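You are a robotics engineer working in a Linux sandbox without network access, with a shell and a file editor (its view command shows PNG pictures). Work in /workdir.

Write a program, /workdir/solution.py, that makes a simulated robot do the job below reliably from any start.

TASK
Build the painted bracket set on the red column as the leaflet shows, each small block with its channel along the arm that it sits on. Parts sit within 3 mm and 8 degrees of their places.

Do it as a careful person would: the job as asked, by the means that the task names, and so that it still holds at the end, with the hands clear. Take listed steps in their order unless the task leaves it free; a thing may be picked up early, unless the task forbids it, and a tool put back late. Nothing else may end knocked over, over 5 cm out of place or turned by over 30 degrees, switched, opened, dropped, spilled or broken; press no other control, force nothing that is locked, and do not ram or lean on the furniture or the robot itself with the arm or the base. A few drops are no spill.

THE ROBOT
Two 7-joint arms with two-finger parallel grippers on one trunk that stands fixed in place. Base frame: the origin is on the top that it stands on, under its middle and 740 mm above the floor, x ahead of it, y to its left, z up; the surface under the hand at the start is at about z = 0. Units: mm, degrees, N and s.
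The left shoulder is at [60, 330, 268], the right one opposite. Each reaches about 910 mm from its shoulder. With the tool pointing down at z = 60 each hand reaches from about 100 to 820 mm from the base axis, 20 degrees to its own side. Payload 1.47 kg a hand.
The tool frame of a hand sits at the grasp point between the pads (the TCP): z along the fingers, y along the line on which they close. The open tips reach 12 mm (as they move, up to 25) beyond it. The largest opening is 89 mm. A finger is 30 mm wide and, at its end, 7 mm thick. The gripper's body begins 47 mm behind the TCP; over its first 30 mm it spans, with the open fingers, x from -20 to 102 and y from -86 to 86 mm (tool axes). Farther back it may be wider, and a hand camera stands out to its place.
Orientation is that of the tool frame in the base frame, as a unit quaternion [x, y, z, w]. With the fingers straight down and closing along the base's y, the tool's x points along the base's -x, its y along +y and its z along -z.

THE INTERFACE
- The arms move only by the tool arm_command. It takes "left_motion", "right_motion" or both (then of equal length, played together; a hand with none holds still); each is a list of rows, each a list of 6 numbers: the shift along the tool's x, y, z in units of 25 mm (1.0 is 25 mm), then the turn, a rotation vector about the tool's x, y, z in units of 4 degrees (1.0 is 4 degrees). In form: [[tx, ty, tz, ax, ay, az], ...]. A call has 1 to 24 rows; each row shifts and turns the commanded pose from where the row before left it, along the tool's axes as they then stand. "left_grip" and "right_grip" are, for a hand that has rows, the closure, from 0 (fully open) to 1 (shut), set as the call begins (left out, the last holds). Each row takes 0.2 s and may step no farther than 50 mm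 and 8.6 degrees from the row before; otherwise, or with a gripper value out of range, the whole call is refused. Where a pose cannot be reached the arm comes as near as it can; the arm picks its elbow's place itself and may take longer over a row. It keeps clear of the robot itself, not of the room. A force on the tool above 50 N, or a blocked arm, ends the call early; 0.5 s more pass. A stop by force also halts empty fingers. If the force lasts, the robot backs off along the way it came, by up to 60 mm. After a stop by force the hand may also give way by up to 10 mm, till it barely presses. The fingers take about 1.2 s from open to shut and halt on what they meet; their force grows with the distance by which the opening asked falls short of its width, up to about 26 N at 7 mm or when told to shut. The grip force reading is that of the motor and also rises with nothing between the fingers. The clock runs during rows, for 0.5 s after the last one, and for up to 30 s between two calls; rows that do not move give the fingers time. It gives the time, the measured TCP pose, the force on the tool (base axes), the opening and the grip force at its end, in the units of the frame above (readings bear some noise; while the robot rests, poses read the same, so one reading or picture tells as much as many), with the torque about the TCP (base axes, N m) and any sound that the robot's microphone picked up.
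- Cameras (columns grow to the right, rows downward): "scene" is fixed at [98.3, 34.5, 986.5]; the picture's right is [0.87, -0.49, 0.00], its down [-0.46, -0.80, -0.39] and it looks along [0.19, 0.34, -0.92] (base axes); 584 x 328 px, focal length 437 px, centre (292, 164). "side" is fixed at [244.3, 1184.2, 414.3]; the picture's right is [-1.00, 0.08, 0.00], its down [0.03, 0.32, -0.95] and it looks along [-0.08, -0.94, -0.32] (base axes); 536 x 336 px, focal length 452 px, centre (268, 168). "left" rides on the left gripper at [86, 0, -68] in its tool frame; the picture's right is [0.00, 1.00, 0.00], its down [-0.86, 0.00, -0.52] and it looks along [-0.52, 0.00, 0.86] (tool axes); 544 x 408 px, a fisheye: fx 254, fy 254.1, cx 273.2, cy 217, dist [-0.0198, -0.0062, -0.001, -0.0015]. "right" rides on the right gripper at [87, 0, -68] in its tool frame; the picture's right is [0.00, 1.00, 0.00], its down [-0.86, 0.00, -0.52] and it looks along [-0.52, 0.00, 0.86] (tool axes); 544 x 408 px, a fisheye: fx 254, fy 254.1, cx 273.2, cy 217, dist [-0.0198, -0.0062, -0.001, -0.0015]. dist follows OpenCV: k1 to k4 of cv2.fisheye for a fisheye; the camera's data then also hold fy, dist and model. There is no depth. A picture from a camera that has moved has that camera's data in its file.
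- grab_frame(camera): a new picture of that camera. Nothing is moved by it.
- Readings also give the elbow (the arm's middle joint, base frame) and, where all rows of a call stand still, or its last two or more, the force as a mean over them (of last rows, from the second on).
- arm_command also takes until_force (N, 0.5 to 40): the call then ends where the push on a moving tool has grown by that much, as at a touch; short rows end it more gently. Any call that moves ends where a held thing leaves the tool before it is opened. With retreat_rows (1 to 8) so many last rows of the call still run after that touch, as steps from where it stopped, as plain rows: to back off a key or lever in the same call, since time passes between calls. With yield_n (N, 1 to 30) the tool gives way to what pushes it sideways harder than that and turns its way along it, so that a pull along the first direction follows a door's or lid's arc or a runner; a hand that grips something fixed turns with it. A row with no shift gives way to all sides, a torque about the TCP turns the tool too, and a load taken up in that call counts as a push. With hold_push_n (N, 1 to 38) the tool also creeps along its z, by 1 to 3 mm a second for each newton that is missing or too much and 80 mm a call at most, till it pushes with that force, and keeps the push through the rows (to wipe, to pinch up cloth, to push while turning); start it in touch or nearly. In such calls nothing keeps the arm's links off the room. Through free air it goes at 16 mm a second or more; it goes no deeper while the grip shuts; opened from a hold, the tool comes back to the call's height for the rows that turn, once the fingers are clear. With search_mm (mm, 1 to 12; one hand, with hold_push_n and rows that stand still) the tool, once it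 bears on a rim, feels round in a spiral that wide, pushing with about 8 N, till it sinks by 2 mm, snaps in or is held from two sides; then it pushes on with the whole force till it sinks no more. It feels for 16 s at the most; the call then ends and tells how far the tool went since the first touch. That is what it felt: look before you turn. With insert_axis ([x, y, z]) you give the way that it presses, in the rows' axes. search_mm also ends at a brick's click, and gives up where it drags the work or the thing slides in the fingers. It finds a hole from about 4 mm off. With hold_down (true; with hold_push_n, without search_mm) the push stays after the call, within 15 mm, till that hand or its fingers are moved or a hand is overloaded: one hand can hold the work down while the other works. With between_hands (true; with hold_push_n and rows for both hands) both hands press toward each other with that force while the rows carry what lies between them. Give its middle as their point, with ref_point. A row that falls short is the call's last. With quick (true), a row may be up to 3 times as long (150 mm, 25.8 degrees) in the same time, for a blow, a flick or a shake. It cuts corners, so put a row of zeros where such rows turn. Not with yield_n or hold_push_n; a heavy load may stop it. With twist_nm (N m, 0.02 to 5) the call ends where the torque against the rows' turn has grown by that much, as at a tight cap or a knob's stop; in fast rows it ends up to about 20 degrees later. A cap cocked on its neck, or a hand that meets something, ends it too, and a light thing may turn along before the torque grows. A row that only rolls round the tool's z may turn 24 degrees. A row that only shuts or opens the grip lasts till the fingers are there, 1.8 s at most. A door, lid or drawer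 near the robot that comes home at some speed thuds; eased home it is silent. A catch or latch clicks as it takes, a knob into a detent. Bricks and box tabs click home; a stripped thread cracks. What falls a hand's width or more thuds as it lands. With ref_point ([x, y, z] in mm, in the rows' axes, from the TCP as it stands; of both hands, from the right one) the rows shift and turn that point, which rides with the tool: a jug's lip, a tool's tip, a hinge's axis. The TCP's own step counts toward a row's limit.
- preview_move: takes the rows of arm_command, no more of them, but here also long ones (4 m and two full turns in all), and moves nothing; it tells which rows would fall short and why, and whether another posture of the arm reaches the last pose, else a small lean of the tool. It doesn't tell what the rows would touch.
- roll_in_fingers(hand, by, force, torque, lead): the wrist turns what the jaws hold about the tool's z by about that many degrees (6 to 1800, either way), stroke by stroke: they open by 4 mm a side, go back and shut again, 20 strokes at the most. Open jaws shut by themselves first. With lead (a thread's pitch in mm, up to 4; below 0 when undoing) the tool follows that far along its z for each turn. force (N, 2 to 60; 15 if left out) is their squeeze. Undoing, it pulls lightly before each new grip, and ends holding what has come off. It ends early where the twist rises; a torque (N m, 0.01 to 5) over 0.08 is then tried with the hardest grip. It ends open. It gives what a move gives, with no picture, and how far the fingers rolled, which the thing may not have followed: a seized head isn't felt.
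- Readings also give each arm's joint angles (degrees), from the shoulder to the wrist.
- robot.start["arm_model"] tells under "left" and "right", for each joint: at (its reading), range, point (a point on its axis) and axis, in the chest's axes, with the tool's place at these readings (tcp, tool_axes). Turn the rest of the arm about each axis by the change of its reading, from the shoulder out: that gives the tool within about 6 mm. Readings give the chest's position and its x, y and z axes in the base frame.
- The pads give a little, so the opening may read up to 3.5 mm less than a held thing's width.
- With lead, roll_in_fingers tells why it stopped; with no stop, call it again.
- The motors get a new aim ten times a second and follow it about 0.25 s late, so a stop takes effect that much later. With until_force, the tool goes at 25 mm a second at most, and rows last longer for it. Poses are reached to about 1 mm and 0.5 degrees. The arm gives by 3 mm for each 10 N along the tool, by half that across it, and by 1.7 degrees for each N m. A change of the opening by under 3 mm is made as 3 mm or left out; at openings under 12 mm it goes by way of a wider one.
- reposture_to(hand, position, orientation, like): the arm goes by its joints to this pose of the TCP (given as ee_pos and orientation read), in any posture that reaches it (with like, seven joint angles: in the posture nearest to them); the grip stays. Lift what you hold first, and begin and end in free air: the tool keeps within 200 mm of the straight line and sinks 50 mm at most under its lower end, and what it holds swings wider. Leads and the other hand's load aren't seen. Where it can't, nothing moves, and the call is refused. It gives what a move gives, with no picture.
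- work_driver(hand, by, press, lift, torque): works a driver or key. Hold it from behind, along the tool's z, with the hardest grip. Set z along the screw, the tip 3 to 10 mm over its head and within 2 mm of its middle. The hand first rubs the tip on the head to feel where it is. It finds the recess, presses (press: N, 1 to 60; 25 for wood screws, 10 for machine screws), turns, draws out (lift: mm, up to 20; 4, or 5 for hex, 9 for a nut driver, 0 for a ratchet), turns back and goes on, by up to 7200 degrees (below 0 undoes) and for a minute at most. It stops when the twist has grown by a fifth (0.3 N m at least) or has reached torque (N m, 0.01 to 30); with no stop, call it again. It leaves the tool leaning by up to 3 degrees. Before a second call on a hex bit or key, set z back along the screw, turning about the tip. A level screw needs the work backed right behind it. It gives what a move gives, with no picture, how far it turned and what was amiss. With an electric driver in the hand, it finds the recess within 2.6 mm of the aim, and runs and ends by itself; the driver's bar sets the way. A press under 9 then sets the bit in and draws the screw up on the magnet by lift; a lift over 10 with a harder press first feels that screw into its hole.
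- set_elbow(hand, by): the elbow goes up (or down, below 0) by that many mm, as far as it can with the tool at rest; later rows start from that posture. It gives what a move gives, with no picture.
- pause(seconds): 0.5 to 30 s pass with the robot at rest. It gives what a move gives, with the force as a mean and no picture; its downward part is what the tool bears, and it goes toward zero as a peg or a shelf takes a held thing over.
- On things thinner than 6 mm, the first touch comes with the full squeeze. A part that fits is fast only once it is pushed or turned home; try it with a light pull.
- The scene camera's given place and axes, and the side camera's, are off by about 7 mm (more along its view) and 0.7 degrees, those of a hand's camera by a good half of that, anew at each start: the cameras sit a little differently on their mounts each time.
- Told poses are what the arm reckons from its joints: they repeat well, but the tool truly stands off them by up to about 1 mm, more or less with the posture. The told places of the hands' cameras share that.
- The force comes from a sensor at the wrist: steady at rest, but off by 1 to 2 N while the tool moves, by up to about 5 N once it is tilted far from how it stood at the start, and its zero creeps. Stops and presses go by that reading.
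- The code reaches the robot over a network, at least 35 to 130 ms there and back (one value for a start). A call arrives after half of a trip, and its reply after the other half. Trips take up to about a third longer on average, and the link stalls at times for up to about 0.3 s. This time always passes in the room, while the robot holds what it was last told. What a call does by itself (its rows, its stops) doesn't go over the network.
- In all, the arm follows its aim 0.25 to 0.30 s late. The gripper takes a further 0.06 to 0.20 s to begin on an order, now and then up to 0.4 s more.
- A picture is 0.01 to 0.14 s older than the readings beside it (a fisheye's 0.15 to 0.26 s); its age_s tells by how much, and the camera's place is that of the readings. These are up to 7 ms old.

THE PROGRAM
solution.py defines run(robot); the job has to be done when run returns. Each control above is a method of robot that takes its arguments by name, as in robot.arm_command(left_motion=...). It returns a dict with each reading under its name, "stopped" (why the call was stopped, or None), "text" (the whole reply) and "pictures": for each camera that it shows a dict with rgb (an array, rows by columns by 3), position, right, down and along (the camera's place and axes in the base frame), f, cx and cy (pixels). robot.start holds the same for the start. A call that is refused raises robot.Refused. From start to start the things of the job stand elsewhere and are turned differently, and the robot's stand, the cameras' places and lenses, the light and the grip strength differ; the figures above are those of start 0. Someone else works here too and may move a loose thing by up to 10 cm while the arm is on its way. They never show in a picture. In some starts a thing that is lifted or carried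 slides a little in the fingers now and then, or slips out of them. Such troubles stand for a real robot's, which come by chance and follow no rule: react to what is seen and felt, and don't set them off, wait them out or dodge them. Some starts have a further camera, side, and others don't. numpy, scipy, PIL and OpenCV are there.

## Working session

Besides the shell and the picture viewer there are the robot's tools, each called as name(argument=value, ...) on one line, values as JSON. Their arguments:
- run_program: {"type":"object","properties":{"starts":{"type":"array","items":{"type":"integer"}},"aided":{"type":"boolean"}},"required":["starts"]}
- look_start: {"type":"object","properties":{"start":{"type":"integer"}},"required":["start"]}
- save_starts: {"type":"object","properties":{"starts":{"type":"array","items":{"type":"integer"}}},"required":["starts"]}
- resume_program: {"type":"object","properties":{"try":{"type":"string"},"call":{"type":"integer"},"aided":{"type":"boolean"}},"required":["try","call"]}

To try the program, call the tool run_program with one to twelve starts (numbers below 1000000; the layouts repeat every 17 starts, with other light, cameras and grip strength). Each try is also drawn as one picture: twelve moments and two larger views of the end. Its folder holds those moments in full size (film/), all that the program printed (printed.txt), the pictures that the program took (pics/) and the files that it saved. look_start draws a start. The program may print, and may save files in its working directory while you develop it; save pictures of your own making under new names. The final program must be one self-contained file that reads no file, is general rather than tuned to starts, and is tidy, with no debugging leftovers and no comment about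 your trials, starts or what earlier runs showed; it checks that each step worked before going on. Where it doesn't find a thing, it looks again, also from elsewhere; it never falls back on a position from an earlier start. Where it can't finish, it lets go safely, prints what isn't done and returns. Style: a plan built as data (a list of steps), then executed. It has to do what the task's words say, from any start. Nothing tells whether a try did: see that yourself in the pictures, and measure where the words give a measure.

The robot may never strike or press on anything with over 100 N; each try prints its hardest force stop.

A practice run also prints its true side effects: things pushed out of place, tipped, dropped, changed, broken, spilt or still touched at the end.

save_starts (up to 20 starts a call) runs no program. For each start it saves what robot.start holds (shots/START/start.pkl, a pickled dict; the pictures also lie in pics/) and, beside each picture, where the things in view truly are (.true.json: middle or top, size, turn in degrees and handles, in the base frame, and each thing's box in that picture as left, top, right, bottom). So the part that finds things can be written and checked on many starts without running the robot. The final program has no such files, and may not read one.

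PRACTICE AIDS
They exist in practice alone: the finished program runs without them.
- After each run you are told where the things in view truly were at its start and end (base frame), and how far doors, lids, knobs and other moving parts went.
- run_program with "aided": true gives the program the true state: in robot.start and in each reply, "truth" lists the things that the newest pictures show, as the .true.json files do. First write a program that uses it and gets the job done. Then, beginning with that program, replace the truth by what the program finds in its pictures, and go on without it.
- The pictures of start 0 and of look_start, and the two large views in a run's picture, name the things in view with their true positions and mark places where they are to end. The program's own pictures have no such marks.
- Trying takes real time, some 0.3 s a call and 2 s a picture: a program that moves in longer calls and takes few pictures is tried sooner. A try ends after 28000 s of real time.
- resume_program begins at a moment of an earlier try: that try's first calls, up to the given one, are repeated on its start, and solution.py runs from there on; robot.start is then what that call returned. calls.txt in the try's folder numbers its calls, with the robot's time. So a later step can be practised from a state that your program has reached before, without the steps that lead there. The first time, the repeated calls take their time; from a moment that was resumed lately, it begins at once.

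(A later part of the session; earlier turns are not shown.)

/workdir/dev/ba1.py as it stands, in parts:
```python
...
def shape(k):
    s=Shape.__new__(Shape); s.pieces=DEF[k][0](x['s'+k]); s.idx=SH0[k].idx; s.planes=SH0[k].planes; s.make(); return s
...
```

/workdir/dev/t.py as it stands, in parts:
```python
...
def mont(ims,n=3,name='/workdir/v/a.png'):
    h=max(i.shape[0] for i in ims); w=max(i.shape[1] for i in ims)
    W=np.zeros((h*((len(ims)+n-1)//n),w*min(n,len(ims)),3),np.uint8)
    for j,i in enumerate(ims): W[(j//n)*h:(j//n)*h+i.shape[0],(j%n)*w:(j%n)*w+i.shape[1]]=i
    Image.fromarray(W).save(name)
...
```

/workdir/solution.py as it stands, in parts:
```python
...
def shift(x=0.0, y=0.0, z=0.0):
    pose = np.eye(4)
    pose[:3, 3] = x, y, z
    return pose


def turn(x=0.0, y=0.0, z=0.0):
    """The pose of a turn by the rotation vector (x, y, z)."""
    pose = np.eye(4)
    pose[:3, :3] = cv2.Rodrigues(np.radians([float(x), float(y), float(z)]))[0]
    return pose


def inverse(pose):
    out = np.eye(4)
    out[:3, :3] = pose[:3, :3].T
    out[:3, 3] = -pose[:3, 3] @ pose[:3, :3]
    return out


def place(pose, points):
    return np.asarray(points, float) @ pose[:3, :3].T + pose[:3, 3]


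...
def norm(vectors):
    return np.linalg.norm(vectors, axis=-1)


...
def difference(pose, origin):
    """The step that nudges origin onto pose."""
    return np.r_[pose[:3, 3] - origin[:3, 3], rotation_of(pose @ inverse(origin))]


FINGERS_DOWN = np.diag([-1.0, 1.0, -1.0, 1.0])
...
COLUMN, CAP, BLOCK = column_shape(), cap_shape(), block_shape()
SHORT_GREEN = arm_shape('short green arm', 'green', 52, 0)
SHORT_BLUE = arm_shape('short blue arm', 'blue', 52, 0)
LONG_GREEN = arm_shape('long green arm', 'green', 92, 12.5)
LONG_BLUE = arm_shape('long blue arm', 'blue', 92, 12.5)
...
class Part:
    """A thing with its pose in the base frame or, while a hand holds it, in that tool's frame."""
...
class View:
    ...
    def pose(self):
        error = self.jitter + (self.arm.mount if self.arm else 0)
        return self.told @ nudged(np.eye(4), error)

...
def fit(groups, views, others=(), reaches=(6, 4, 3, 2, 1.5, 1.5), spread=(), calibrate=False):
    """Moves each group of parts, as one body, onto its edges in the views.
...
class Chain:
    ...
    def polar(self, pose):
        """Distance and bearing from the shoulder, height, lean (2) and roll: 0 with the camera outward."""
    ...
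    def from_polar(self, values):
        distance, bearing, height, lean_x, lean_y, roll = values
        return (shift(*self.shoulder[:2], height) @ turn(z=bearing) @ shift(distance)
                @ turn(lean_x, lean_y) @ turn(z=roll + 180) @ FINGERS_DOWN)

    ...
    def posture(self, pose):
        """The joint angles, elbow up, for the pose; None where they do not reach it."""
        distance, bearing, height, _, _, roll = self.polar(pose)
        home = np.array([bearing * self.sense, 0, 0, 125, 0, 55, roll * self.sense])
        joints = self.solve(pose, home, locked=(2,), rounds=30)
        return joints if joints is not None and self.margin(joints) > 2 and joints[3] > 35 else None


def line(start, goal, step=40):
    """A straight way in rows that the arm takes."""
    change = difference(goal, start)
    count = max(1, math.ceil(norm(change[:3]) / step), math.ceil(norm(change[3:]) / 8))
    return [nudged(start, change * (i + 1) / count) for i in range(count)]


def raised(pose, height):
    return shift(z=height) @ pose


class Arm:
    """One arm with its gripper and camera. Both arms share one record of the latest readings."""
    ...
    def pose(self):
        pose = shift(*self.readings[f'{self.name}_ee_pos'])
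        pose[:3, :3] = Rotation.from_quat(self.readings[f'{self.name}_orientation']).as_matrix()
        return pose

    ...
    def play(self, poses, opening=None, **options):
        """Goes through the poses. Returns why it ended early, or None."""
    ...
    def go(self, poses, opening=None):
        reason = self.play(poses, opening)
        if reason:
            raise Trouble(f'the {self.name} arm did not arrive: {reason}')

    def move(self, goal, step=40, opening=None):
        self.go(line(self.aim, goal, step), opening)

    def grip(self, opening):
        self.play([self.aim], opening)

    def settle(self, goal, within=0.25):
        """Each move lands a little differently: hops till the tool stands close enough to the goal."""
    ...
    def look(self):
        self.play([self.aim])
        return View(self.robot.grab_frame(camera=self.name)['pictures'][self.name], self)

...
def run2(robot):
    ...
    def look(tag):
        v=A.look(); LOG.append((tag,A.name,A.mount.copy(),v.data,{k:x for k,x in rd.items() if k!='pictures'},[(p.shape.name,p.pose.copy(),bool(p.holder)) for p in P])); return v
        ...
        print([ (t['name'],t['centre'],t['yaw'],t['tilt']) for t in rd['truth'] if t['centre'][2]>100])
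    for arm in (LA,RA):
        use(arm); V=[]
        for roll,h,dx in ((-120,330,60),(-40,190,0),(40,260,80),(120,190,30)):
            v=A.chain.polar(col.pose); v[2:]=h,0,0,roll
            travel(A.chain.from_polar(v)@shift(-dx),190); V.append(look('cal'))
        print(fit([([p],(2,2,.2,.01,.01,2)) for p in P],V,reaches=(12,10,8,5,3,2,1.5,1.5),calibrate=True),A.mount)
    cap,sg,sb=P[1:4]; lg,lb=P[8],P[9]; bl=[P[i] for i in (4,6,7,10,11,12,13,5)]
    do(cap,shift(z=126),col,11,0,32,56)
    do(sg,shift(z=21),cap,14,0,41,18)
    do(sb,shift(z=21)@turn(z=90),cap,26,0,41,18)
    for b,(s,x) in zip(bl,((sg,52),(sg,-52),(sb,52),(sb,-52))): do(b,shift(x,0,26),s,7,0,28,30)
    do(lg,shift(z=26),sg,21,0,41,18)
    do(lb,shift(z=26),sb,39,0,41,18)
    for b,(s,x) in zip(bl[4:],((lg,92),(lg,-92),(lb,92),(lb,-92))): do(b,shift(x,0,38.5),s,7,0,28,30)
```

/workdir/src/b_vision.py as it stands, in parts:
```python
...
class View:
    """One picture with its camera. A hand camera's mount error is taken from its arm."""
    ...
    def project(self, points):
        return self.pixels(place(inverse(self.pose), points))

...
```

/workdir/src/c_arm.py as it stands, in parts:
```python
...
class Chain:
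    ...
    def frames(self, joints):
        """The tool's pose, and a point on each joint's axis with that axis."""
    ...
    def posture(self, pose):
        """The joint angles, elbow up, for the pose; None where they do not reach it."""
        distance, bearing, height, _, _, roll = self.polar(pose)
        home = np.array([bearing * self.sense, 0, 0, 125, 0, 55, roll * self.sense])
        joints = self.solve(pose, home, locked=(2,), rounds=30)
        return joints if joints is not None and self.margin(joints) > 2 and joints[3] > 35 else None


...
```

```bash
cd /workdir; cat > dev/spy.py <<'E'

import pickle, time
np.set_printoptions(precision=2,suppress=True,linewidth=190)
BYNAME={'column plinth':COLUMN,'large cap block':CAP,'small block':BLOCK,'short green arm':SHORT_GREEN,'short blue arm':SHORT_BLUE,'long green arm':LONG_GREEN,'long blue arm':LONG_BLUE}
def truthparts(T): return [Part(BYNAME[t['name']],shift(*t['centre'][:2],0)@turn(z=t['yaw'])) for t in T if t['name'] in BYNAME]
CALLS=[]; NOTES=[]
class Spy:
    def __init__(s,r): s.r=r; s.start=r.start; s.Refused=r.Refused; CALLS.append(('start',{},dict(r.start)))
    def __getattr__(s,n):
        def f(**k):
            try: out=getattr(s.r,n)(**k)
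            except s.Refused as e: CALLS.append((n,k,{'refused':str(e)})); raise
            CALLS.append((n,k,dict(out))); return out
        return f
def spied(fn):
    def run(robot):
        try: fn(Spy(robot))
        finally: pickle.dump((CALLS,NOTES),open('log.pkl','wb'))
    return run
E
cat > dev/exp2.py <<'E'

def run2(robot):
    rd=dict(robot.start); LA=Arm(robot,'left',rd); RA=Arm(robot,'right',rd); A=RA
    P=truthparts(rd['truth']); col=P[0]; built=[col]
    print([(i,p.shape.name) for i,p in enumerate(P)])
    def repo(b):
        q=A.chain.posture(b); t0=rd['clock']
        r=robot.reposture_to(hand=A.name,position=b[:3,3].tolist(),orientation=Rotation.from_matrix(b[:3,:3]).as_quat().tolist(),like=q.tolist())
        rd.update(r); A.aim=b
        print('  repo',round(rd['clock']-t0,1),difference(A.pose,b),A.joints-q,r['stopped'],[l for l in r['text'].split('\n') if ':' not in l or 'posture' in l])
    def travel(goal,h=280):
        a=A.aim.copy(); a[2,3]=max(h,a[2,3]); b=goal.copy(); b[2,3]=max(h,b[2,3])
        A.go(line(A.aim,a)); repo(b); A.go(line(b,goal)); print('  arrived',difference(A.pose,goal))
    def best(poses): return min(poses,key=lambda T:abs(abs(A.chain.polar(T)[5])-70))
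    def wrench(): return np.r_[A.force,rd[A.name+'_moment']]
    def probes(t,depth,offs,dip=3):
        for o in offs:
            g=t@shift(o[0],o[1])@turn(z=o[2]); A.settle(raised(g,depth+2),.2); A.play([A.aim]*3); w0=wrench(); e0=difference(inverse(t)@A.pose,np.eye(4))
            A.play(line(A.aim,raised(A.aim,-2-dip),2)+[raised(A.aim,-2-dip)]*3); e=difference(inverse(t)@A.pose,np.eye(4)); w=wrench()-w0; R=t[:3,:3].T
            print('  probe',o,'from',e0[[0,1,2,5]],'to',e[[0,1,2,5]],'F',R@w[:3],'M',R@w[3:])
            A.play([raised(A.aim,2+dip)])
    def do(part,seat,sup,depth,gx,gz,w,offs=(),rim=None):
        print('=====',part.shape.name,len(CALLS))
        per=part.shape.period
        G=shift(gx,0,gz)@FINGERS_DOWN
        g=best([part.pose@turn(z=a)@G for a in range(0,360,per)])
        travel(raised(g@shift(-60),40)); A.grip(w+24); v1=A.look(); A.move(raised(g,35)); v2=A.look()
        T0=part.pose.copy(); q=fit([([part],(3,3,.5,.01,.01,3))],[v1,v2],P); print('pre',q,difference(part.pose,T0))
        g=min([part.pose@turn(z=a)@G for a in range(0,360,per)],key=lambda T:norm(difference(T,g)))
        A.move(g,10); A.grip(0); print('grip',A.opening,A.force)
        part.pose=inverse(A.pose)@part.pose; part.pose[1,3]=0; part.holder=A; H0=part.pose.copy()
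        A.move(raised(A.aim,40),10); v=A.look(); q=fit([([part],(3,.5,.3,.5,1,.5))],[v],P); print('held',q,difference(part.pose,H0),part.pose[:3,3],A.force)
        def goal(near=None):
            c=[sup.pose@seat@turn(z=a)@inverse(part.pose) for a in range(0,360,per)]
            return best(c) if near is None else min(c,key=lambda T:norm(difference(T,near)))
        t=goal()
        travel(raised(t@shift(-60),depth+25)); v1=A.look(); A.move(raised(t,depth+35)); v2=A.look()
        T0=sup.pose.copy(); H0=part.pose.copy()
        q=fit([(built,(3,3,1.5,.01,.01,2)),([part],(3,.5,.3,.5,1,.5))],[v1,v2],P); print('tgt',q,difference(sup.pose,T0),difference(part.pose,H0))
        T0=sup.pose.copy(); q=fit([([sup],(.5,.5,.3,.2,.2,1))],[v1,v2],P,reaches=(2,1.5,1.5)); print('sup',q,difference(sup.pose,T0),sup.pose[:3,3])
        t=goal(t)
        A.move(raised(t,depth+4),10)
        NOTES.append((len(CALLS),part.shape.name,t,A.aim,A.mount,[(p.shape.name,p.pose.copy(),bool(p.holder)) for p in P]))
        probes(t,rim or depth,offs)
        for k in range(8):
            o=[(0,0),(0,0),(0,.5),(0,-.5),(.5,0),(-.5,0),(.5,.5),(-.5,-.5)][k]
            A.settle(raised(t@shift(*o),(rim or depth)+2)); print('above',difference(A.pose,t),A.force)
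            r=A.play(line(A.aim,raised(A.aim,-(A.aim[2,3]-t[2,3])-1.5),2),until_force=6); e=difference(A.pose,t); print('down',e,wrench(),r and r[:60], [l for l in rd['text'].split('\n') if 'sound' in l or 'click' in l or 'hear' in l])
            if e[2]<2: break
        for dz in ((-1,-1.5,-1.5,4,2,2,-4) if part.shape is not BLOCK else ()):
            A.play([raised(A.aim,dz)]*3); print('  push',dz,difference(A.pose,t),wrench(),rd['stopped'],[l for l in rd['text'].split('\n') if 'sound' in l or 'click' in l or 'hear' in l])
        part.pose=A.pose@part.pose; part.holder=None; built.append(part)
        A.grip(w+12); A.move(raised(A.aim,35),10); v1=A.look(); A.move(A.aim@shift(-60)); v2=A.look()
        q=fit([([part],(1,1,1,1,1,1)),([sup],(.5,.5,.3,.2,.2,1))],[v1,v2],P,reaches=(3,2,1.5,1.5))
        print('after',q,difference(inverse(sup.pose)@part.pose,seat))
        print([ (t['name'][:12],t['centre'],t['yaw'],t['tilt']) for t in rd['truth'] if t['centre'][2]>100 and t['name'] in BYNAME])
    A=LA; travel(A.chain.from_polar([330,35,350,0,0,0]),350); A=RA
    V=[]
    for roll,h,dx in ((-120,330,60),(-40,190,0),(40,260,80),(120,190,30)):
        v=A.chain.polar(col.pose); v[2:]=h,0,0,roll
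        travel(A.chain.from_polar(v)@shift(-dx),190); V.append(A.look())
    print(fit([([p],(2,2,.2,.01,.01,2)) for p in P],V,reaches=(12,10,8,5,3,2,1.5,1.5),calibrate=True),A.mount)
    cap,sg,sb=P[1:4]; lg,lb=P[8],P[9]; bl=[P[i] for i in (6,7,10,11,4,12,13,5)]
    Y=lambda *ys:[(0,y,0) for y in ys]; X=lambda *xs:[(x,0,0) for x in xs]
    do(cap,shift(z=126),col,11,0,32,56,Y(.8,1.4,2,2.6,-.8,-1.4,-2,-2.6)+X(1.4,2,2.6,-1.4,-2,-2.6))
    do(sg,shift(z=21),cap,14,0,41,18,Y(.4,.8,1.2,1.6,2.2,-.4,-.8,-1.2,-1.6,-2.2))
    do(sb,shift(z=21)@turn(z=90),cap,26,0,41,18,rim=14)
    for i,(b,(s,x)) in enumerate(zip(bl,((sg,52),(sg,-52),(sb,52),(sb,-52)))): do(b,shift(x,0,26),s,7,0,28,30,Y(1,1.6,2.4,-1,-1.6,-2.4) if i in (0,2) else ())
run=spied(run2)
E
cat src/*.py dev/spy.py dev/exp2.py > solution.py; python3 -c "
import ast;ast.parse(open('solution.py').read())"
```

```text
(no output)
```

run_program(starts=[3], aided=true)

```text
start 3: the program crashed; ended at 7 s after 4 calls; force stops 0; side effects: none; picture: runs/009_start3/film.png
truly, at the start (base frame, mm): column plinth middle [408.0, -78.0, 69.0], turned -168.0 degrees; large cap block middle [254.0, 19.0, 18.0], turned 57.0 degrees; short green arm middle [164.0, 179.0, 17.0], turned 106.0 degrees; short blue arm middle [418.0, 179.0, 17.0], turned 73.0 degrees; small block middle [155.0, 69.0, 11.0], turned -111.0 degrees; small block middle [304.0, -340.0, 11.0], turned -169.0 degrees; small block middle [262.0, -82.0, 11.0], turned 110.0 degrees; small block middle [245.0, -173.0, 11.0], turned -59.0 degrees; long green arm middle [271.0, 210.0, 23.0], turned 74.0 degrees; long blue arm middle [353.0, 203.0, 23.0], turned -89.0 degrees; small block middle [203.0, -73.0, 11.0], turned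 39.0 degrees; small block middle [339.0, -247.0, 11.0], turned 64.0 degrees; small block middle [107.0, -11.0, 11.0], turned 145.0 degrees; small block middle [444.0, -235.0, 11.0], turned 19.0 degrees; leaflet middle [612.0, 1.0, 133.0], turned -90.0 degrees; marble slab middle [338.0, -485.0, 89.0], turned -90.0 degrees
truly, at the end (base frame, mm): column plinth middle [408.0, -78.0, 69.0], turned -168.0 degrees; large cap block middle [254.0, 19.0, 18.0], turned 57.0 degrees; short green arm middle [164.0, 179.0, 17.0], turned 106.0 degrees; short blue arm middle [418.0, 179.0, 17.0], turned 73.0 degrees; small block middle [155.0, 69.0, 11.0], turned -111.0 degrees; small block middle [304.0, -340.0, 11.0], turned -169.0 degrees; small block middle [262.0, -82.0, 11.0], turned 110.0 degrees; small block middle [245.0, -173.0, 11.0], turned -59.0 degrees; long green arm middle [271.0, 210.0, 23.0], turned 74.0 degrees; long blue arm middle [353.0, 203.0, 23.0], turned -89.0 degrees; small block middle [203.0, -73.0, 11.0], turned 39.0 degrees; small block middle [339.0, -247.0, 11.0], turned 64.0 degrees; small block middle [107.0, -11.0, 11.0], turned 145.0 degrees; small block middle [444.0, -235.0, 11.0], turned 19.0 degrees; leaflet middle [612.0, 1.0, 133.0], turned -90.0 degrees; marble slab middle [338.0, -485.0, 89.0], turned -90.0 degrees
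[(0, 'column'), (1, 'cap block'), (2, 'short green arm'), (3, 'short blue arm'), (4, 'small block'), (5, 'small block'), (6, 'small block'), (7, 'small block'), (8, 'long green arm'), (9, 'long blue arm'), (10, 'small block'), (11, 'small block'), (12, 'small block'), (13, 'small block')]
  repo 3.8 [-0.19 -0.1   0.    0.07 -0.22  0.17] [ 1.4  -0.23 -1.1   0.2  -0.49 -0.07  0.62] None []
  arrived [ 0.01 -0.1   0.    0.18 -0.18  0.02]
Traceback (most recent call last):
  File "solution.py", line 591, in run
    try: fn(Spy(robot))
         ~~^^^^^^^^^^^^
  File "solution.py", line 654, in run2
    travel(A.chain.from_polar(v)@shift(-dx),190); V.append(A.look())
    ~~~~~~^^^^^^^^^^^^^^^^^^^^^^^^^^^^^^^^^^^^^^
  File "solution.py", line 606, in travel
    A.go(line(A.aim,a)); repo(b); A.go(line(b,goal)); print('  arrived',difference(A.pose,goal))
                         ~~~~^^^
  File "solution.py", line 601, in repo
    r=robot.reposture_to(hand=A.name,position=b[:3,3].tolist(),orientation=Rotation.from_matrix(b[:3,:3]).as_quat().tolist(),like=q.tolist())
                                                                                                                                  ^^^^^^^^
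AttributeError: 'NoneType' object has no attribute 'tolist'
```

```bash
cd /workdir; sed -i 's/0, 55, roll \* self.sense/0, 55, -roll * self.sense/' src/c_arm.py; cat src/*.py dev/spy.py dev/exp2.py > solution.py; cat > /tmp/k.py <<'E'
exec(open('/workdir/dev/t.py').read())
st=pickle.load(open('/workdir/shots/3/start.pkl','rb')); rd=dict(st)
for n in ('left','right'):
    A=Arm(None,n,rd); print(A.chain.limits.T, A.chain.at); print(A.chain.points, A.chain.axes, A.chain.tool)
    for r,z in ((200,28),(220,28),(200,300),(200,400),(400,300),(700,28),(700,200),(700,300),(740,200)):
        print(r,z,A.chain.posture(A.chain.from_polar([r,10,z,0,0,100])))
E
python3 /tmp/k.py
```

```text
[[-175. -116. -175.   -3. -175.  -95. -175.]
 [ 175.  118.  175.  181.  175.  178.  175.]] [  39.25  -16.98  -14.81  120.74   -4.43   75.76 -153.85]
[[ 59.97 329.82 268.1 ]
 [ 59.97 329.82 268.1 ]
 [ -6.35 384.   548.4 ]
 [ 39.75 363.62 563.2 ]
 [357.51 214.44 553.8 ]
 [357.51 214.44 553.8 ]
 [425.73 180.97 456.8 ]] [[ 0.    0.   -1.  ]
 [ 0.63  0.77  0.  ]
 [ 0.23 -0.18 -0.96]
 [ 0.42  0.9  -0.07]
 [-0.87  0.43  0.25]
 [ 0.44  0.9   0.  ]
 [ 0.   -0.    1.  ]] [[ -1.    -0.    -0.   425.73]
 [ -0.     1.     0.   181.07]
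 [ -0.     0.    -1.   307.  ]
 [  0.     0.     0.     1.  ]]
200 28 None
220 28 None
200 300 [ -9.98 -57.41   0.   147.59  -0.01  89.82 100.  ]
200 400 [ -9.98 -50.54   0.   127.74  -0.01 102.81 100.  ]
400 300 [ -9.98 -15.32   0.   121.06  -0.01  74.27 100.  ]
700 28 [ -9.98  61.84   0.    54.98  -0.    63.19 100.  ]
700 200 None
700 300 None
740 200 None
[[-175. -116. -175.   -3. -175.  -95. -175.]
 [ 175.  118.  175.  181.  175.  178.  175.]] [  82.59  -23.77  -51.25  124.42  -19.4    71.87 -140.02]
[[  60.23 -330.18  268.1 ]
 [  60.23 -330.18  268.1 ]
 [  45.08 -447.28  536.3 ]
 [  89.57 -422.76  549.5 ]
 [ 372.69 -218.25  513.2 ]
 [ 372.69 -218.25  513.2 ]
 [ 431.07 -169.33  416.3 ]] [[ 0.    0.    1.  ]
 [-0.99  0.13  0.  ]
 [-0.05 -0.4   0.92]
 [-0.53  0.79  0.31]
 [ 0.73  0.61 -0.31]
 [-0.64  0.77 -0.  ]
 [ 0.    0.   -1.  ]] [[  -1.     -0.      0.    431.47]
 [  -0.      1.      0.   -169.33]
 [  -0.     -0.     -1.    266.5 ]
 [   0.      0.      0.      1.  ]]
200 28 None
220 28 None
200 300 [  9.99 -57.39   0.   147.58   0.    89.81 -99.99]
200 400 [  9.99 -50.53   0.   127.72   0.   102.8  -99.99]
400 300 [   9.98  -15.3     0.    121.03    0.     74.27 -100.  ]
700 28 [   9.98   61.87    0.     54.9     0.     63.22 -100.  ]
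700 200 None
700 300 None
740 200 None
```

run_program(starts=[3], aided=true)

```text
start 3: the program crashed; ended at 246 s after 200 calls; force stops 0; side effects: none; picture: runs/010_start3/film.png
truly, at the start (base frame, mm): column plinth middle [408.0, -78.0, 69.0], turned -168.0 degrees; large cap block middle [254.0, 19.0, 18.0], turned 57.0 degrees; short green arm middle [164.0, 179.0, 17.0], turned 106.0 degrees; short blue arm middle [418.0, 179.0, 17.0], turned 73.0 degrees; small block middle [155.0, 69.0, 11.0], turned -111.0 degrees; small block middle [304.0, -340.0, 11.0], turned -169.0 degrees; small block middle [262.0, -82.0, 11.0], turned 110.0 degrees; small block middle [245.0, -173.0, 11.0], turned -59.0 degrees; long green arm middle [271.0, 210.0, 23.0], turned 74.0 degrees; long blue arm middle [353.0, 203.0, 23.0], turned -89.0 degrees; small block middle [203.0, -73.0, 11.0], turned 39.0 degrees; small block middle [339.0, -247.0, 11.0], turned 64.0 degrees; small block middle [107.0, -11.0, 11.0], turned 145.0 degrees; small block middle [444.0, -235.0, 11.0], turned 19.0 degrees; leaflet middle [612.0, 1.0, 133.0], turned -90.0 degrees; marble slab middle [338.0, -485.0, 89.0], turned -90.0 degrees
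truly, at the end (base frame, mm): column plinth middle [408.0, -78.0, 69.0], turned -168.0 degrees; large cap block middle [408.0, -78.0, 143.0], turned 12.0 degrees; short green arm middle [164.0, 179.0, 17.0], turned 106.0 degrees; short blue arm middle [418.0, 179.0, 17.0], turned 73.0 degrees; small block middle [155.0, 69.0, 11.0], turned -111.0 degrees; small block middle [304.0, -340.0, 11.0], turned -169.0 degrees; small block middle [262.0, -82.0, 11.0], turned 110.0 degrees; small block middle [245.0, -173.0, 11.0], turned -59.0 degrees; long green arm middle [271.0, 210.0, 23.0], turned 74.0 degrees; long blue arm middle [353.0, 203.0, 23.0], turned -89.0 degrees; small block middle [203.0, -73.0, 11.0], turned 39.0 degrees; small block middle [339.0, -247.0, 11.0], turned 64.0 degrees; small block middle [107.0, -11.0, 11.0], turned 145.0 degrees; small block middle [444.0, -235.0, 11.0], turned 19.0 degrees
.94  0.55 -9.58 -0.15] F [ 0.75 -1.56 -5.9 ] M [0.04 0.07 0.03]
  probe (-2, 0, 0) from [ -2.03  -0.08 -11.79   0.01] to [-0.7   0.4  -9.68 -0.15] F [ 1.31 -0.83 -5.5 ] M [0.09 0.06 0.03]
  probe (-2.6, 0, 0) from [ -2.67   0.09 -11.79   0.01] to [-0.96  0.65 -9.88 -0.15] F [ 1.9  -0.72 -4.5 ] M [0.07 0.01 0.02]
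above [ 0.2   0.07 11.58 -0.06  0.09 -0.01] [-0.5 -0.4 -0.5]
down [ 0.4   0.17 -0.02 -0.06  0.09  0.08] [-0.6  -0.2   0.1   0.01 -0.07  0.  ] stopped in row 8 (right hand): the force on the tool changed []
  push -1 [ 0.5   0.17 -0.02 -0.06  0.09 -0.01] [-1.6  -0.8   2.2   0.02 -0.09  0.02] None []
  push -1.5 [ 0.5   0.17 -0.02 -0.06  0.09 -0.01] [-2.9  -1.4   4.6   0.05 -0.05 -0.02] None []
  push -1.5 [ 0.5   0.27 -0.02 -0.06  0.09 -0.01] [-5.1  -4.3   9.9   0.1   0.13 -0.07] None []
  push 4 [ 0.5   0.17 -0.02 -0.06  0.09  0.15] [-0.6  -0.2   0.1   0.02 -0.09  0.  ] None []
  push 2 [ 0.4   0.27  1.88 -0.06  0.09 -0.01] [-0.6  -0.4  -0.7   0.04 -0.07  0.  ] None []
  push 2 [ 0.3   0.17  3.88 -0.06  0.09 -0.01] [-0.9  -0.2  -0.7   0.01 -0.12  0.  ] None []
  push -4 [ 0.1   0.27 -0.12 -0.06  0.09  0.15] [-0.7  -0.3  -0.2   0.04 -0.11  0.  ] None []
after [0.78 0.9 ] [  -0.38   -0.61    0.49    0.13   -0.23 -179.95]
[('large cap bl', [408.0, -78.0, 143.0], 12.0, 0)]
===== short green arm 198
  repo 2.6 [ 0.63 -0.35  0.3   0.02 -0.16  0.05] [-6.34 -0.14  6.1   0.05  0.2  -0.01 -0.4 ] None []
Traceback (most recent call last):
  File "solution.py", line 591, in run
    try: fn(Spy(robot))
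         ~~^^^^^^^^^^^^
  File "solution.py", line 659, in run2
    do(sg,shift(z=21),cap,14,0,41,18,Y(.4,.8,1.2,1.6,2.2,-.4,-.8,-1.2,-1.6,-2.2))
    ~~^^^^^^^^^^^^^^^^^^^^^^^^^^^^^^^^^^^^^^^^^^^^^^^^^^^^^^^^^^^^^^^^^^^^^^^^^^^
  File "solution.py", line 620, in do
    travel(raised(g@shift(-60),40)); A.grip(w+24); v1=A.look(); A.move(raised(g,35)); v2=A.look()
    ~~~~~~^^^^^^^^^^^^^^^^^^^^^^^^^
  File "solution.py", line 606, in travel
    A.go(line(A.aim,a)); repo(b); A.go(line(b,goal)); print('  arrived',difference(A.pose,goal))
                                  ~~~~^^^^^^^^^^^^^^
  File "solution.py", line 553, in go
    raise Trouble(f'the {self.name} arm did not arrive: {reason}')
<run_path>.Trouble: the right arm did not arrive: out of reach
```

```bash
cd /workdir; cat runs/010_start3/printed.txt | head -70; python3 - <<'E'
import pickle,numpy as np
C,N=pickle.load(open('/workdir/runs/010_start3/log.pkl','rb'))
for c in C[-2:]:
    print(c[0],{k:(np.round(v,2).tolist() if not isinstance(v,str) else v) for k,v in c[1].items()}); print(c[2]['text'])
E
```

```text
[(0, 'column'), (1, 'cap block'), (2, 'short green arm'), (3, 'short blue arm'), (4, 'small block'), (5, 'small block'), (6, 'small block'), (7, 'small block'), (8, 'long green arm'), (9, 'long blue arm'), (10, 'small block'), (11, 'small block'), (12, 'small block'), (13, 'small block')]
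  repo 3.8 [-0.19 -0.1   0.    0.07 -0.22  0.17] [ 1.4  -0.23 -1.1   0.2  -0.49 -0.07  0.62] None []
  arrived [ 0.01 -0.1   0.    0.18 -0.18  0.02]
  repo 6.0 [ 0.02 -0.68 -0.2  -0.09  0.08  0.05] [ 11.02  -0.01 -10.7   -0.09  -0.6    0.1    0.35] None []
  arrived [ 0.12 -0.58 -0.1  -0.09  0.08  0.21]
  repo 2.6 [ 0.    0.1  -0.1  -0.11  0.12  0.15] [ 1.07  0.15 -1.1  -0.14 -0.2   0.19 -0.1 ] None []
  arrived [ 0.1   0.1   0.1  -0.11  0.12  0.04]
  repo 2.5 [ 0.03 -0.49 -0.3  -0.16  0.02  0.08] [ 0.12  0.12 -0.1  -0.11 -0.2   0.09 -0.05] None []
  arrived [-0.17  0.01 -0.2  -0.09 -0.07 -0.01]
  repo 2.3 [ 0.5   0.43 -0.4  -0.2   0.16  0.04] [ 3.91  0.34 -3.9  -0.35 -0.2   0.22  0.05] None []
  arrived [ 0.4   0.23 -0.3  -0.09  0.14 -0.07]
[0.84 0.9  0.72 0.91 0.9  0.91 0.94 0.92 0.86 0.9  0.86 0.82 0.85 0.91] [-1.37  1.42 -3.34 -0.08 -0.32 -0.18]
===== cap block 24
  repo 1.4 [-0.35  0.11 -0.5   0.08 -0.14  0.2 ] [-0.66 -0.07  0.6   0.11  0.1  -0.13 -0.26] None []
  arrived [-0.25 -0.09 -0.66  0.03  0.11  0.31]
pre [0.84] [-0.42  0.16  0.69  0.   -0.    0.08]
grip 56.0 [-0.4  0.   0. ]
held [0.74] [-0.27 -0.28 -0.02 -0.04 -0.14  0.04] [-0.16 -0.28 31.84] [-0.3 -0.1 -1.1]
  repo 1.4 [ 0.53 -1.33  0.3   0.17 -0.    0.17] [ 0.06 -0.12 -0.3   0.03  0.12 -0.01 -0.4 ] None []
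  arrived [ 0.23  0.27 -0.03  0.26 -0.08  0.  ]
tgt [0.78 0.7 ] [ 0.06  0.17 -0.29  0.   -0.    0.03] [ 0.27  0.32 -0.11  0.08  0.18 -0.03]
sup [0.79] [ 0.09  0.06  0.02  0.08 -0.17  0.01] [409.38 -78.29  -0.42]
  probe (0, 0.8, 0) from [  0.05   0.77 -13.28  -0.15] to [  0.36   0.72 -10.08  -0.15] F [-0.66 -2.17 -4.81] M [ 0.11 -0.02  0.  ]
  probe (0, 1.4, 0) from [ -0.07   1.35 -13.08  -0.15] to [  0.06   1.17 -10.58  -0.15] F [-1.02 -3.36 -6.11] M [ 0.14 -0.05  0.02]
  probe (0, 2, 0) from [ -0.04   2.18 -12.68  -0.15] to [  0.17   2.63 -12.47  -0.15] F [-1.49 -3.05 -8.01] M [ 0.19 -0.06  0.  ]
  probe (0, 2.6, 0) from [  0.25   2.75 -12.57  -0.15] to [  0.46   3.2  -12.27  -0.15] F [-1.51 -3.46 -8.11] M [ 0.13 -0.03 -0.02]
  probe (0, -0.8, 0) from [  0.08  -0.86 -12.09  -0.15] to [-0.03 -0.39 -7.78  0.01] F [-0.36  1.25 -0.4 ] M [-0.01 -0.    0.02]
  probe (0, -1.4, 0) from [ -0.13  -1.32 -12.39  -0.15] to [-0.44 -0.37 -7.89  0.01] F [ 0.27  3.12 -0.89] M [-0.14  0.01 -0.  ]
  probe (0, -2, 0) from [  0.07  -1.79 -12.09   0.01] to [ 0.23 -0.63 -9.88  0.01] F [ 0.17  1.68 -3.19] M [-0.06  0.02  0.01]
  probe (0, -2.6, 0) from [  0.08  -2.8  -12.29   0.01] to [  0.43  -1.1  -10.09  -0.15] F [ 0.22  2.41 -4.39] M [-0.1  -0.   -0.02]
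  probe (1.4, 0, 0) from [  1.33   0.01 -11.98   0.01] to [  0.57   0.66 -10.28   0.01] F [-2.45 -0.9  -5.91] M [ 0.03 -0.03 -0.03]
  probe (2, 0, 0) from [  1.84   0.02 -12.58   0.01] to [  1.24   0.91 -10.48   0.01] F [-3.88 -1.4  -6.31] M [ 0.14 -0.15 -0.05]
  probe (2.6, 0, 0) from [  2.6   -0.23 -12.18   0.01] to [  2.91   0.24 -12.18   0.01] F [-1.44 -3.75 -9.61] M [ 0.18 -0.14  0.03]
  probe (-1.4, 0, 0) from [ -1.56   0.12 -11.49   0.01] to [-0.94  0.55 -9.58 -0.15] F [ 0.75 -1.56 -5.9 ] M [0.04 0.07 0.03]
  probe (-2, 0, 0) from [ -2.03  -0.08 -11.79   0.01] to [-0.7   0.4  -9.68 -0.15] F [ 1.31 -0.83 -5.5 ] M [0.09 0.06 0.03]
  probe (-2.6, 0, 0) from [ -2.67   0.09 -11.79   0.01] to [-0.96  0.65 -9.88 -0.15] F [ 1.9  -0.72 -4.5 ] M [0.07 0.01 0.02]
above [ 0.2   0.07 11.58 -0.06  0.09 -0.01] [-0.5 -0.4 -0.5]
down [ 0.4   0.17 -0.02 -0.06  0.09  0.08] [-0.6  -0.2   0.1   0.01 -0.07  0.  ] stopped in row 8 (right hand): the force on the tool changed []
  push -1 [ 0.5   0.17 -0.02 -0.06  0.09 -0.01] [-1.6  -0.8   2.2   0.02 -0.09  0.02] None []
  push -1.5 [ 0.5   0.17 -0.02 -0.06  0.09 -0.01] [-2.9  -1.4   4.6   0.05 -0.05 -0.02] None []
  push -1.5 [ 0.5   0.27 -0.02 -0.06  0.09 -0.01] [-5.1  -4.3   9.9   0.1   0.13 -0.07] None []
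  push 4 [ 0.5   0.17 -0.02 -0.06  0.09  0.15] [-0.6  -0.2   0.1   0.02 -0.09  0.  ] None []
  push 2 [ 0.4   0.27  1.88 -0.06  0.09 -0.01] [-0.6  -0.4  -0.7   0.04 -0.07  0.  ] None []
  push 2 [ 0.3   0.17  3.88 -0.06  0.09 -0.01] [-0.9  -0.2  -0.7   0.01 -0.12  0.  ] None []
  push -4 [ 0.1   0.27 -0.12 -0.06  0.09  0.15] [-0.7  -0.3  -0.2   0.04 -0.11  0.  ] None []
after [0.78 0.9 ] [  -0.38   -0.61    0.49    0.13   -0.23 -179.95]
[('large cap bl', [408.0, -78.0, 143.0], 12.0, 0)]
===== short green arm 198
  repo 2.6 [ 0.63 -0.35  0.3   0.02 -0.16  0.05] [-6.34 -0.14  6.1   0.05  0.2  -0.01 -0.4 ] None []
Traceback (most recent call last):
  File "solution.py", line 591, in run
    try: fn(Spy(robot))
         ~~^^^^^^^^^^^^
  File "solution.py", line 659, in run2
    do(sg,shift(z=21),cap,14,0,41,18,Y(.4,.8,1.2,1.6,2.2,-.4,-.8,-1.2,-1.6,-2.2))
    ~~^^^^^^^^^^^^^^^^^^^^^^^^^^^^^^^^^^^^^^^^^^^^^^^^^^^^^^^^^^^^^^^^^^^^^^^^^^^
  File "solution.py", line 620, in do
    travel(raised(g@shift(-60),40)); A.grip(w+24); v1=A.look(); A.move(raised(g,35)); v2=A.look()
    ~~~~~~^^^^^^^^^^^^^^^^^^^^^^^^^
  File "solution.py", line 606, in travel
    A.go(line(A.aim,a)); repo(b); A.go(line(b,goal)); print('  arrived',difference(A.pose,goal))
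                                  ~~~~^^^^^^^^^^^^^^
  File "solution.py", line 553, in go
    raise Trouble(f'the {self.name} arm did not arrive: {reason}')
<run_path>.Trouble: the right arm did not arrive: out of reach
reposture_to {'hand': 'right', 'position': [181.47, 121.05, 280.0], 'orientation': [0.6, 0.8, 0.0, -0.0], 'like': [74.94, -2.06, 0.0, 110.75, 0.0, 71.31, -31.5]}
clock: 243.8
left_ee_pos: [330.4, 519.0, 350.0]
left_orientation: [0.954, 0.301, 0.002, 0.0]
left_force: [-0.4, 0.1, -0.2]
left_moment: [-0.01, -0.06, 0.0]
left_grip_width: 88.8
left_grip_force: 0.0
left_joint angles: [-33.5, -28.8, -1.1, 123.9, -0.5, 84.7, 0.5]
left_elbow: [-20.0, 278.8, 550.0]
right_ee_pos: [182.1, 120.7, 280.3]
right_orientation: [0.598, 0.801, 0.001, 0.001]
right_force: [-0.7, -0.7, 0.1]
right_moment: [0.08, -0.08, 0.01]
right_grip_width: 68.0
right_grip_force: 0.0
right_joint angles: [68.6, -2.2, 6.1, 110.8, 0.2, 71.3, -31.9]
right_elbow: [70.1, -290.0, 563.0]
chest position: [0.1, -0.2, 268.1]
chest axes: [[1.0, 0.0, 0.0], [0.0, 1.0, 0.0], [0.0, 0.0, 1.0]]
arm_command {'right_motion': [[-0.0, 0.0, 1.59, 0.0, 0.0, 0.0], [-0.0, 0.0, 1.59, 0.0, 0.0, 0.0], [-0.0, 0.0, 1.59, 0.0, 0.0, 0.0], [-0.0, 0.0, 1.59, 0.0, 0.0, 0.0], [-0.0, 0.0, 1.59, 0.0, 0.0, 0.0]]}
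clock: 245.6
left_ee_pos: [330.3, 519.0, 350.0]
left_orientation: [0.954, 0.301, 0.002, 0.0]
left_force: [-0.2, 0.1, -0.2]
left_moment: [-0.02, -0.04, 0.0]
left_grip_width: 88.8
left_grip_force: 0.1
left_joint angles: [-33.5, -28.8, -1.1, 123.9, -0.5, 84.7, 0.5]
left_elbow: [-20.0, 278.8, 550.0]
right_ee_pos: [181.1, 121.0, 222.8]
right_orientation: [0.598, 0.802, 0.001, 0.0]
right_force: [-0.9, -0.5, 0.2]
right_moment: [0.06, -0.12, 0.01]
right_grip_width: 68.0
right_grip_force: 0.1
right_joint angles: [68.2, -0.2, 6.8, 118.1, 0.0, 62.0, -31.6]
right_elbow: [73.0, -279.9, 561.0]
right hand out of reach, approached as far as the arm can: row 2 (row 2: the arm would meet the other arm; short by 22.0 mm and 0.0 degrees)
right joints allow a turn about the tool's z of: [200.0, 0.0]
chest position: [0.1, -0.2, 268.1]
chest axes: [[1.0, 0.0, 0.0], [0.0, 1.0, 0.0], [0.0, 0.0, 1.0]]
```

```bash
cd /workdir
python3 - <<'E'
s=open('/workdir/dev/exp2.py').read()
s=s.replace("[330,35,350,0,0,0]","[330,90,350,0,0,0]").replace("do(cap,shift(z=126),col,11,0,32,56,Y(.8,1.4,2,2.6,-.8,-1.4,-2,-2.6)+X(1.4,2,2.6,-1.4,-2,-2.6))","do(cap,shift(z=126),col,11,0,32,56)")
s=s.replace("def best(poses): return min(poses,key=lambda T:abs(abs(A.chain.polar(T)[5])-70))","def best(poses): return min(poses,key=lambda T:abs(abs(A.chain.polar(T)[5])-70)+1000*(norm(place(T,(86,0,0))[:2]-(60,330))<190 and abs(A.chain.polar(T)[5])<160)+2000*(abs(A.chain.polar(T)[5])>165))")
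open('/workdir/dev/exp2.py','w').write(s)
E
cat src/*.py dev/spy.py dev/exp2.py > solution.py
```

```text
(no output)
```

run_program(starts=[3], aided=true)

```text
start 3: the program crashed; ended at 77 s after 66 calls; force stops 0; side effects: none; picture: runs/011_start3/film.png
truly, at the start (base frame, mm): column plinth middle [408.0, -78.0, 69.0], turned -168.0 degrees; large cap block middle [254.0, 19.0, 18.0], turned 57.0 degrees; short green arm middle [164.0, 179.0, 17.0], turned 106.0 degrees; short blue arm middle [418.0, 179.0, 17.0], turned 73.0 degrees; small block middle [155.0, 69.0, 11.0], turned -111.0 degrees; small block middle [304.0, -340.0, 11.0], turned -169.0 degrees; small block middle [262.0, -82.0, 11.0], turned 110.0 degrees; small block middle [245.0, -173.0, 11.0], turned -59.0 degrees; long green arm middle [271.0, 210.0, 23.0], turned 74.0 degrees; long blue arm middle [353.0, 203.0, 23.0], turned -89.0 degrees; small block middle [203.0, -73.0, 11.0], turned 39.0 degrees; small block middle [339.0, -247.0, 11.0], turned 64.0 degrees; small block middle [107.0, -11.0, 11.0], turned 145.0 degrees; small block middle [444.0, -235.0, 11.0], turned 19.0 degrees; leaflet middle [612.0, 1.0, 133.0], turned -90.0 degrees; marble slab middle [338.0, -485.0, 89.0], turned -90.0 degrees
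truly, at the end (base frame, mm): column plinth middle [408.0, -78.0, 69.0], turned -168.0 degrees; large cap block middle [408.0, -78.0, 143.0], turned 12.0 degrees; short green arm middle [164.0, 179.0, 17.0], turned 106.0 degrees; short blue arm middle [418.0, 179.0, 17.0], turned 73.0 degrees; small block middle [155.0, 69.0, 11.0], turned -111.0 degrees; small block middle [304.0, -340.0, 11.0], turned -169.0 degrees; small block middle [262.0, -82.0, 11.0], turned 110.0 degrees; small block middle [245.0, -173.0, 11.0], turned -59.0 degrees; long green arm middle [271.0, 210.0, 23.0], turned 74.0 degrees; long blue arm middle [353.0, 203.0, 23.0], turned -89.0 degrees; small block middle [203.0, -73.0, 11.0], turned 39.0 degrees; small block middle [339.0, -247.0, 11.0], turned 64.0 degrees; small block middle [107.0, -11.0, 11.0], turned 145.0 degrees; small block middle [444.0, -235.0, 11.0], turned 19.0 degrees; leaflet middle [612.0, 1.0, 133.0], turned -90.0 degrees; marble slab middle [338.0, -485.0, 89.0], turned -90.0 degrees
  0.03]
sup [0.81] [ 0.08 -0.08  0.03 -0.07 -0.09  0.02] [409.11 -79.7   -1.48]
above [-0.11 -0.03 13.41  0.2   0.1   0.13] [-0.7  0.1 -0.5]
down [-0.01  0.17  1.41  0.2   0.1   0.13] [-0.4   0.1   0.5  -0.04 -0.03  0.  ] stopped in row 8 (right hand): the force on the tool changed []
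  push -1 [-0.11  0.17  1.41  0.22 -0.06  0.13] [ 0.3   2.5   2.    0.   -0.04  0.  ] None []
  push -1.5 [-0.11  0.17  1.41  0.22 -0.06  0.13] [-0.7   2.2   3.8  -0.06 -0.05  0.  ] None []
  push -1.5 [-0.01  0.27  1.31  0.22 -0.06  0.13] [-2.1   1.    7.7  -0.11 -0.11  0.  ] None []
  push 4 [-0.31  0.07  1.41  0.37  0.12  0.13] [ 0.1   3.    0.3   0.   -0.09 -0.01] None []
  push 2 [-0.31  0.17  1.81  0.29  0.03 -0.03] [ 1.4   2.2  -2.3   0.04 -0.11 -0.02] None []
  push 2 [-0.01  0.17  4.11  0.29  0.03 -0.03] [ 1.3   2.   -2.1   0.03 -0.11 -0.03] None []
  push -4 [-0.11 -0.13  1.41  0.2   0.1   0.13] [-0.1   0.3   0.2   0.02 -0.05 -0.01] None []
after [0.85 0.84] [   0.48   -0.13    0.89    0.14   -0.1  -179.99]
[('large cap bl', [408.0, -78.0, 143.0], 12.0, 0)]
===== short green arm 65
Traceback (most recent call last):
  File "solution.py", line 591, in run
    try: fn(Spy(robot))
         ~~^^^^^^^^^^^^
  File "solution.py", line 659, in run2
    do(sg,shift(z=21),cap,14,0,41,18,Y(.4,.8,1.2,1.6,2.2,-.4,-.8,-1.2,-1.6,-2.2))
    ~~^^^^^^^^^^^^^^^^^^^^^^^^^^^^^^^^^^^^^^^^^^^^^^^^^^^^^^^^^^^^^^^^^^^^^^^^^^^
  File "solution.py", line 620, in do
    travel(raised(g@shift(-60),40)); A.grip(w+24); v1=A.look(); A.move(raised(g,35)); v2=A.look()
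    ~~~~~~^^^^^^^^^^^^^^^^^^^^^^^^^
  File "solution.py", line 606, in travel
    A.go(line(A.aim,a)); repo(b); A.go(line(b,goal)); print('  arrived',difference(A.pose,goal))
                         ~~~~^^^
  File "solution.py", line 601, in repo
    r=robot.reposture_to(hand=A.name,position=b[:3,3].tolist(),orientation=Rotation.from_matrix(b[:3,:3]).as_quat().tolist(),like=q.tolist())
  File "solution.py", line 585, in f
    try: out=getattr(s.r,n)(**k)
             ~~~~~~~~~~~~~~^^^^^
Refused: it found no way there; nothing moved
```

```bash
cd /workdir
cat > /tmp/body.py <<'E'
exec(open('/workdir/dev/t.py').read())
def beads(a,b,radius,gap=None):
    a,b=np.asarray(a,float),np.asarray(b,float); n=max(2,math.ceil(norm(b-a)/(gap or 0.7*radius))+1)
    return np.c_[np.linspace(a,b,n),[radius]*n]
def links(ch,q):
    tool,p,a=ch.frames(q); s=ch.sense
    corner=p[6]-97*tool[:3,2]
    return tool,[beads(p[0]*(1,1,0),p[0],50),beads(p[1]-60*a[1],p[1]+60*a[1],50),beads(p[1],p[2],50),beads(p[3]-50*a[3],p[3]+50*a[3],50),beads(p[3],p[4],60),beads(p[5]-45*a[5],p[5]+45*a[5],42),beads(corner,p[6],42)]
ims=[]
for s,c in ((3,'scene'),(7,'side'),(11,'scene'),(1,'scene'),(10,'scene'),(0,'side')):
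    st=pickle.load(open(f'/workdir/shots/{s}/start.pkl','rb')); rd=dict(st)
    if c not in st['pictures']: c='scene'
    v=View(st['pictures'][c]); S=1.6
    im=cv2.resize(np.clip(v.rgb*1.2,0,255).astype(np.uint8),None,fx=S,fy=S)
    for n in ('left','right'):
        A=Arm(None,n,rd); tool,B=links(A.chain,A.joints)
        B.append(np.c_[place(tool,[(0,-22,-105),(0,22,-105),(0,0,-140),(88,0,-72)]),[40,40,40,22]])
        for b,col in zip(B,[(255,0,0),(0,255,0),(0,0,255),(255,255,0),(255,0,255),(0,255,255),(255,128,0),(255,0,0)]):
            m=np.zeros(im.shape[:2],np.uint8)
            for x in b:
                d=place(inverse(v.pose),x[:3])[2]
                if d>60: cv2.circle(m,tuple((v.project(x[:3])*S).astype(int).tolist()),int(x[3]/d*v.focal[0]*S),1,-1)
            cv2.drawContours(im,cv2.findContours(m,cv2.RETR_EXTERNAL,cv2.CHAIN_APPROX_NONE)[0],-1,col,1)
        print(s,n,A.joints)
    ims.append(im)
mont(ims,2)
E
python3 /tmp/body.py
```

```text
3 left [  39.3  -17.   -14.8  120.7   -4.4   75.8 -153.8]
3 right [  82.6  -23.8  -51.3  124.4  -19.4   71.9 -140. ]
7 left [-86.7 -14.5  -1.8 108.2  -0.4  86.2  91.6]
7 right [  30.2   11.1   11.9   81.8   -2.3   87.3 -138. ]
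11 left [-87.1 -14.7  -1.5 109.9  -0.5  84.9  91.5]
11 right [  42.8   18.7    4.    86.3   -1.4   75.  -133.1]
1 left [-38.9 -25.9   8.8 125.6   3.9  80.1 148.4]
1 right [  36.8   14.1    7.2   80.2   -1.9   85.7 -136.1]
10 left [  51.9  -33.6  -17.9  123.8   -9.7   88.5 -142.8]
10 right [  83.3  -18.9  -50.1  117.5  -15.    75.3 -141.5]
0 left [-47.7 -21.2  11.7 123.4   4.3  77.3 142.3]
0 right [  50.5   -4.2    4.7   98.2    0.3   86.1 -124.8]
```

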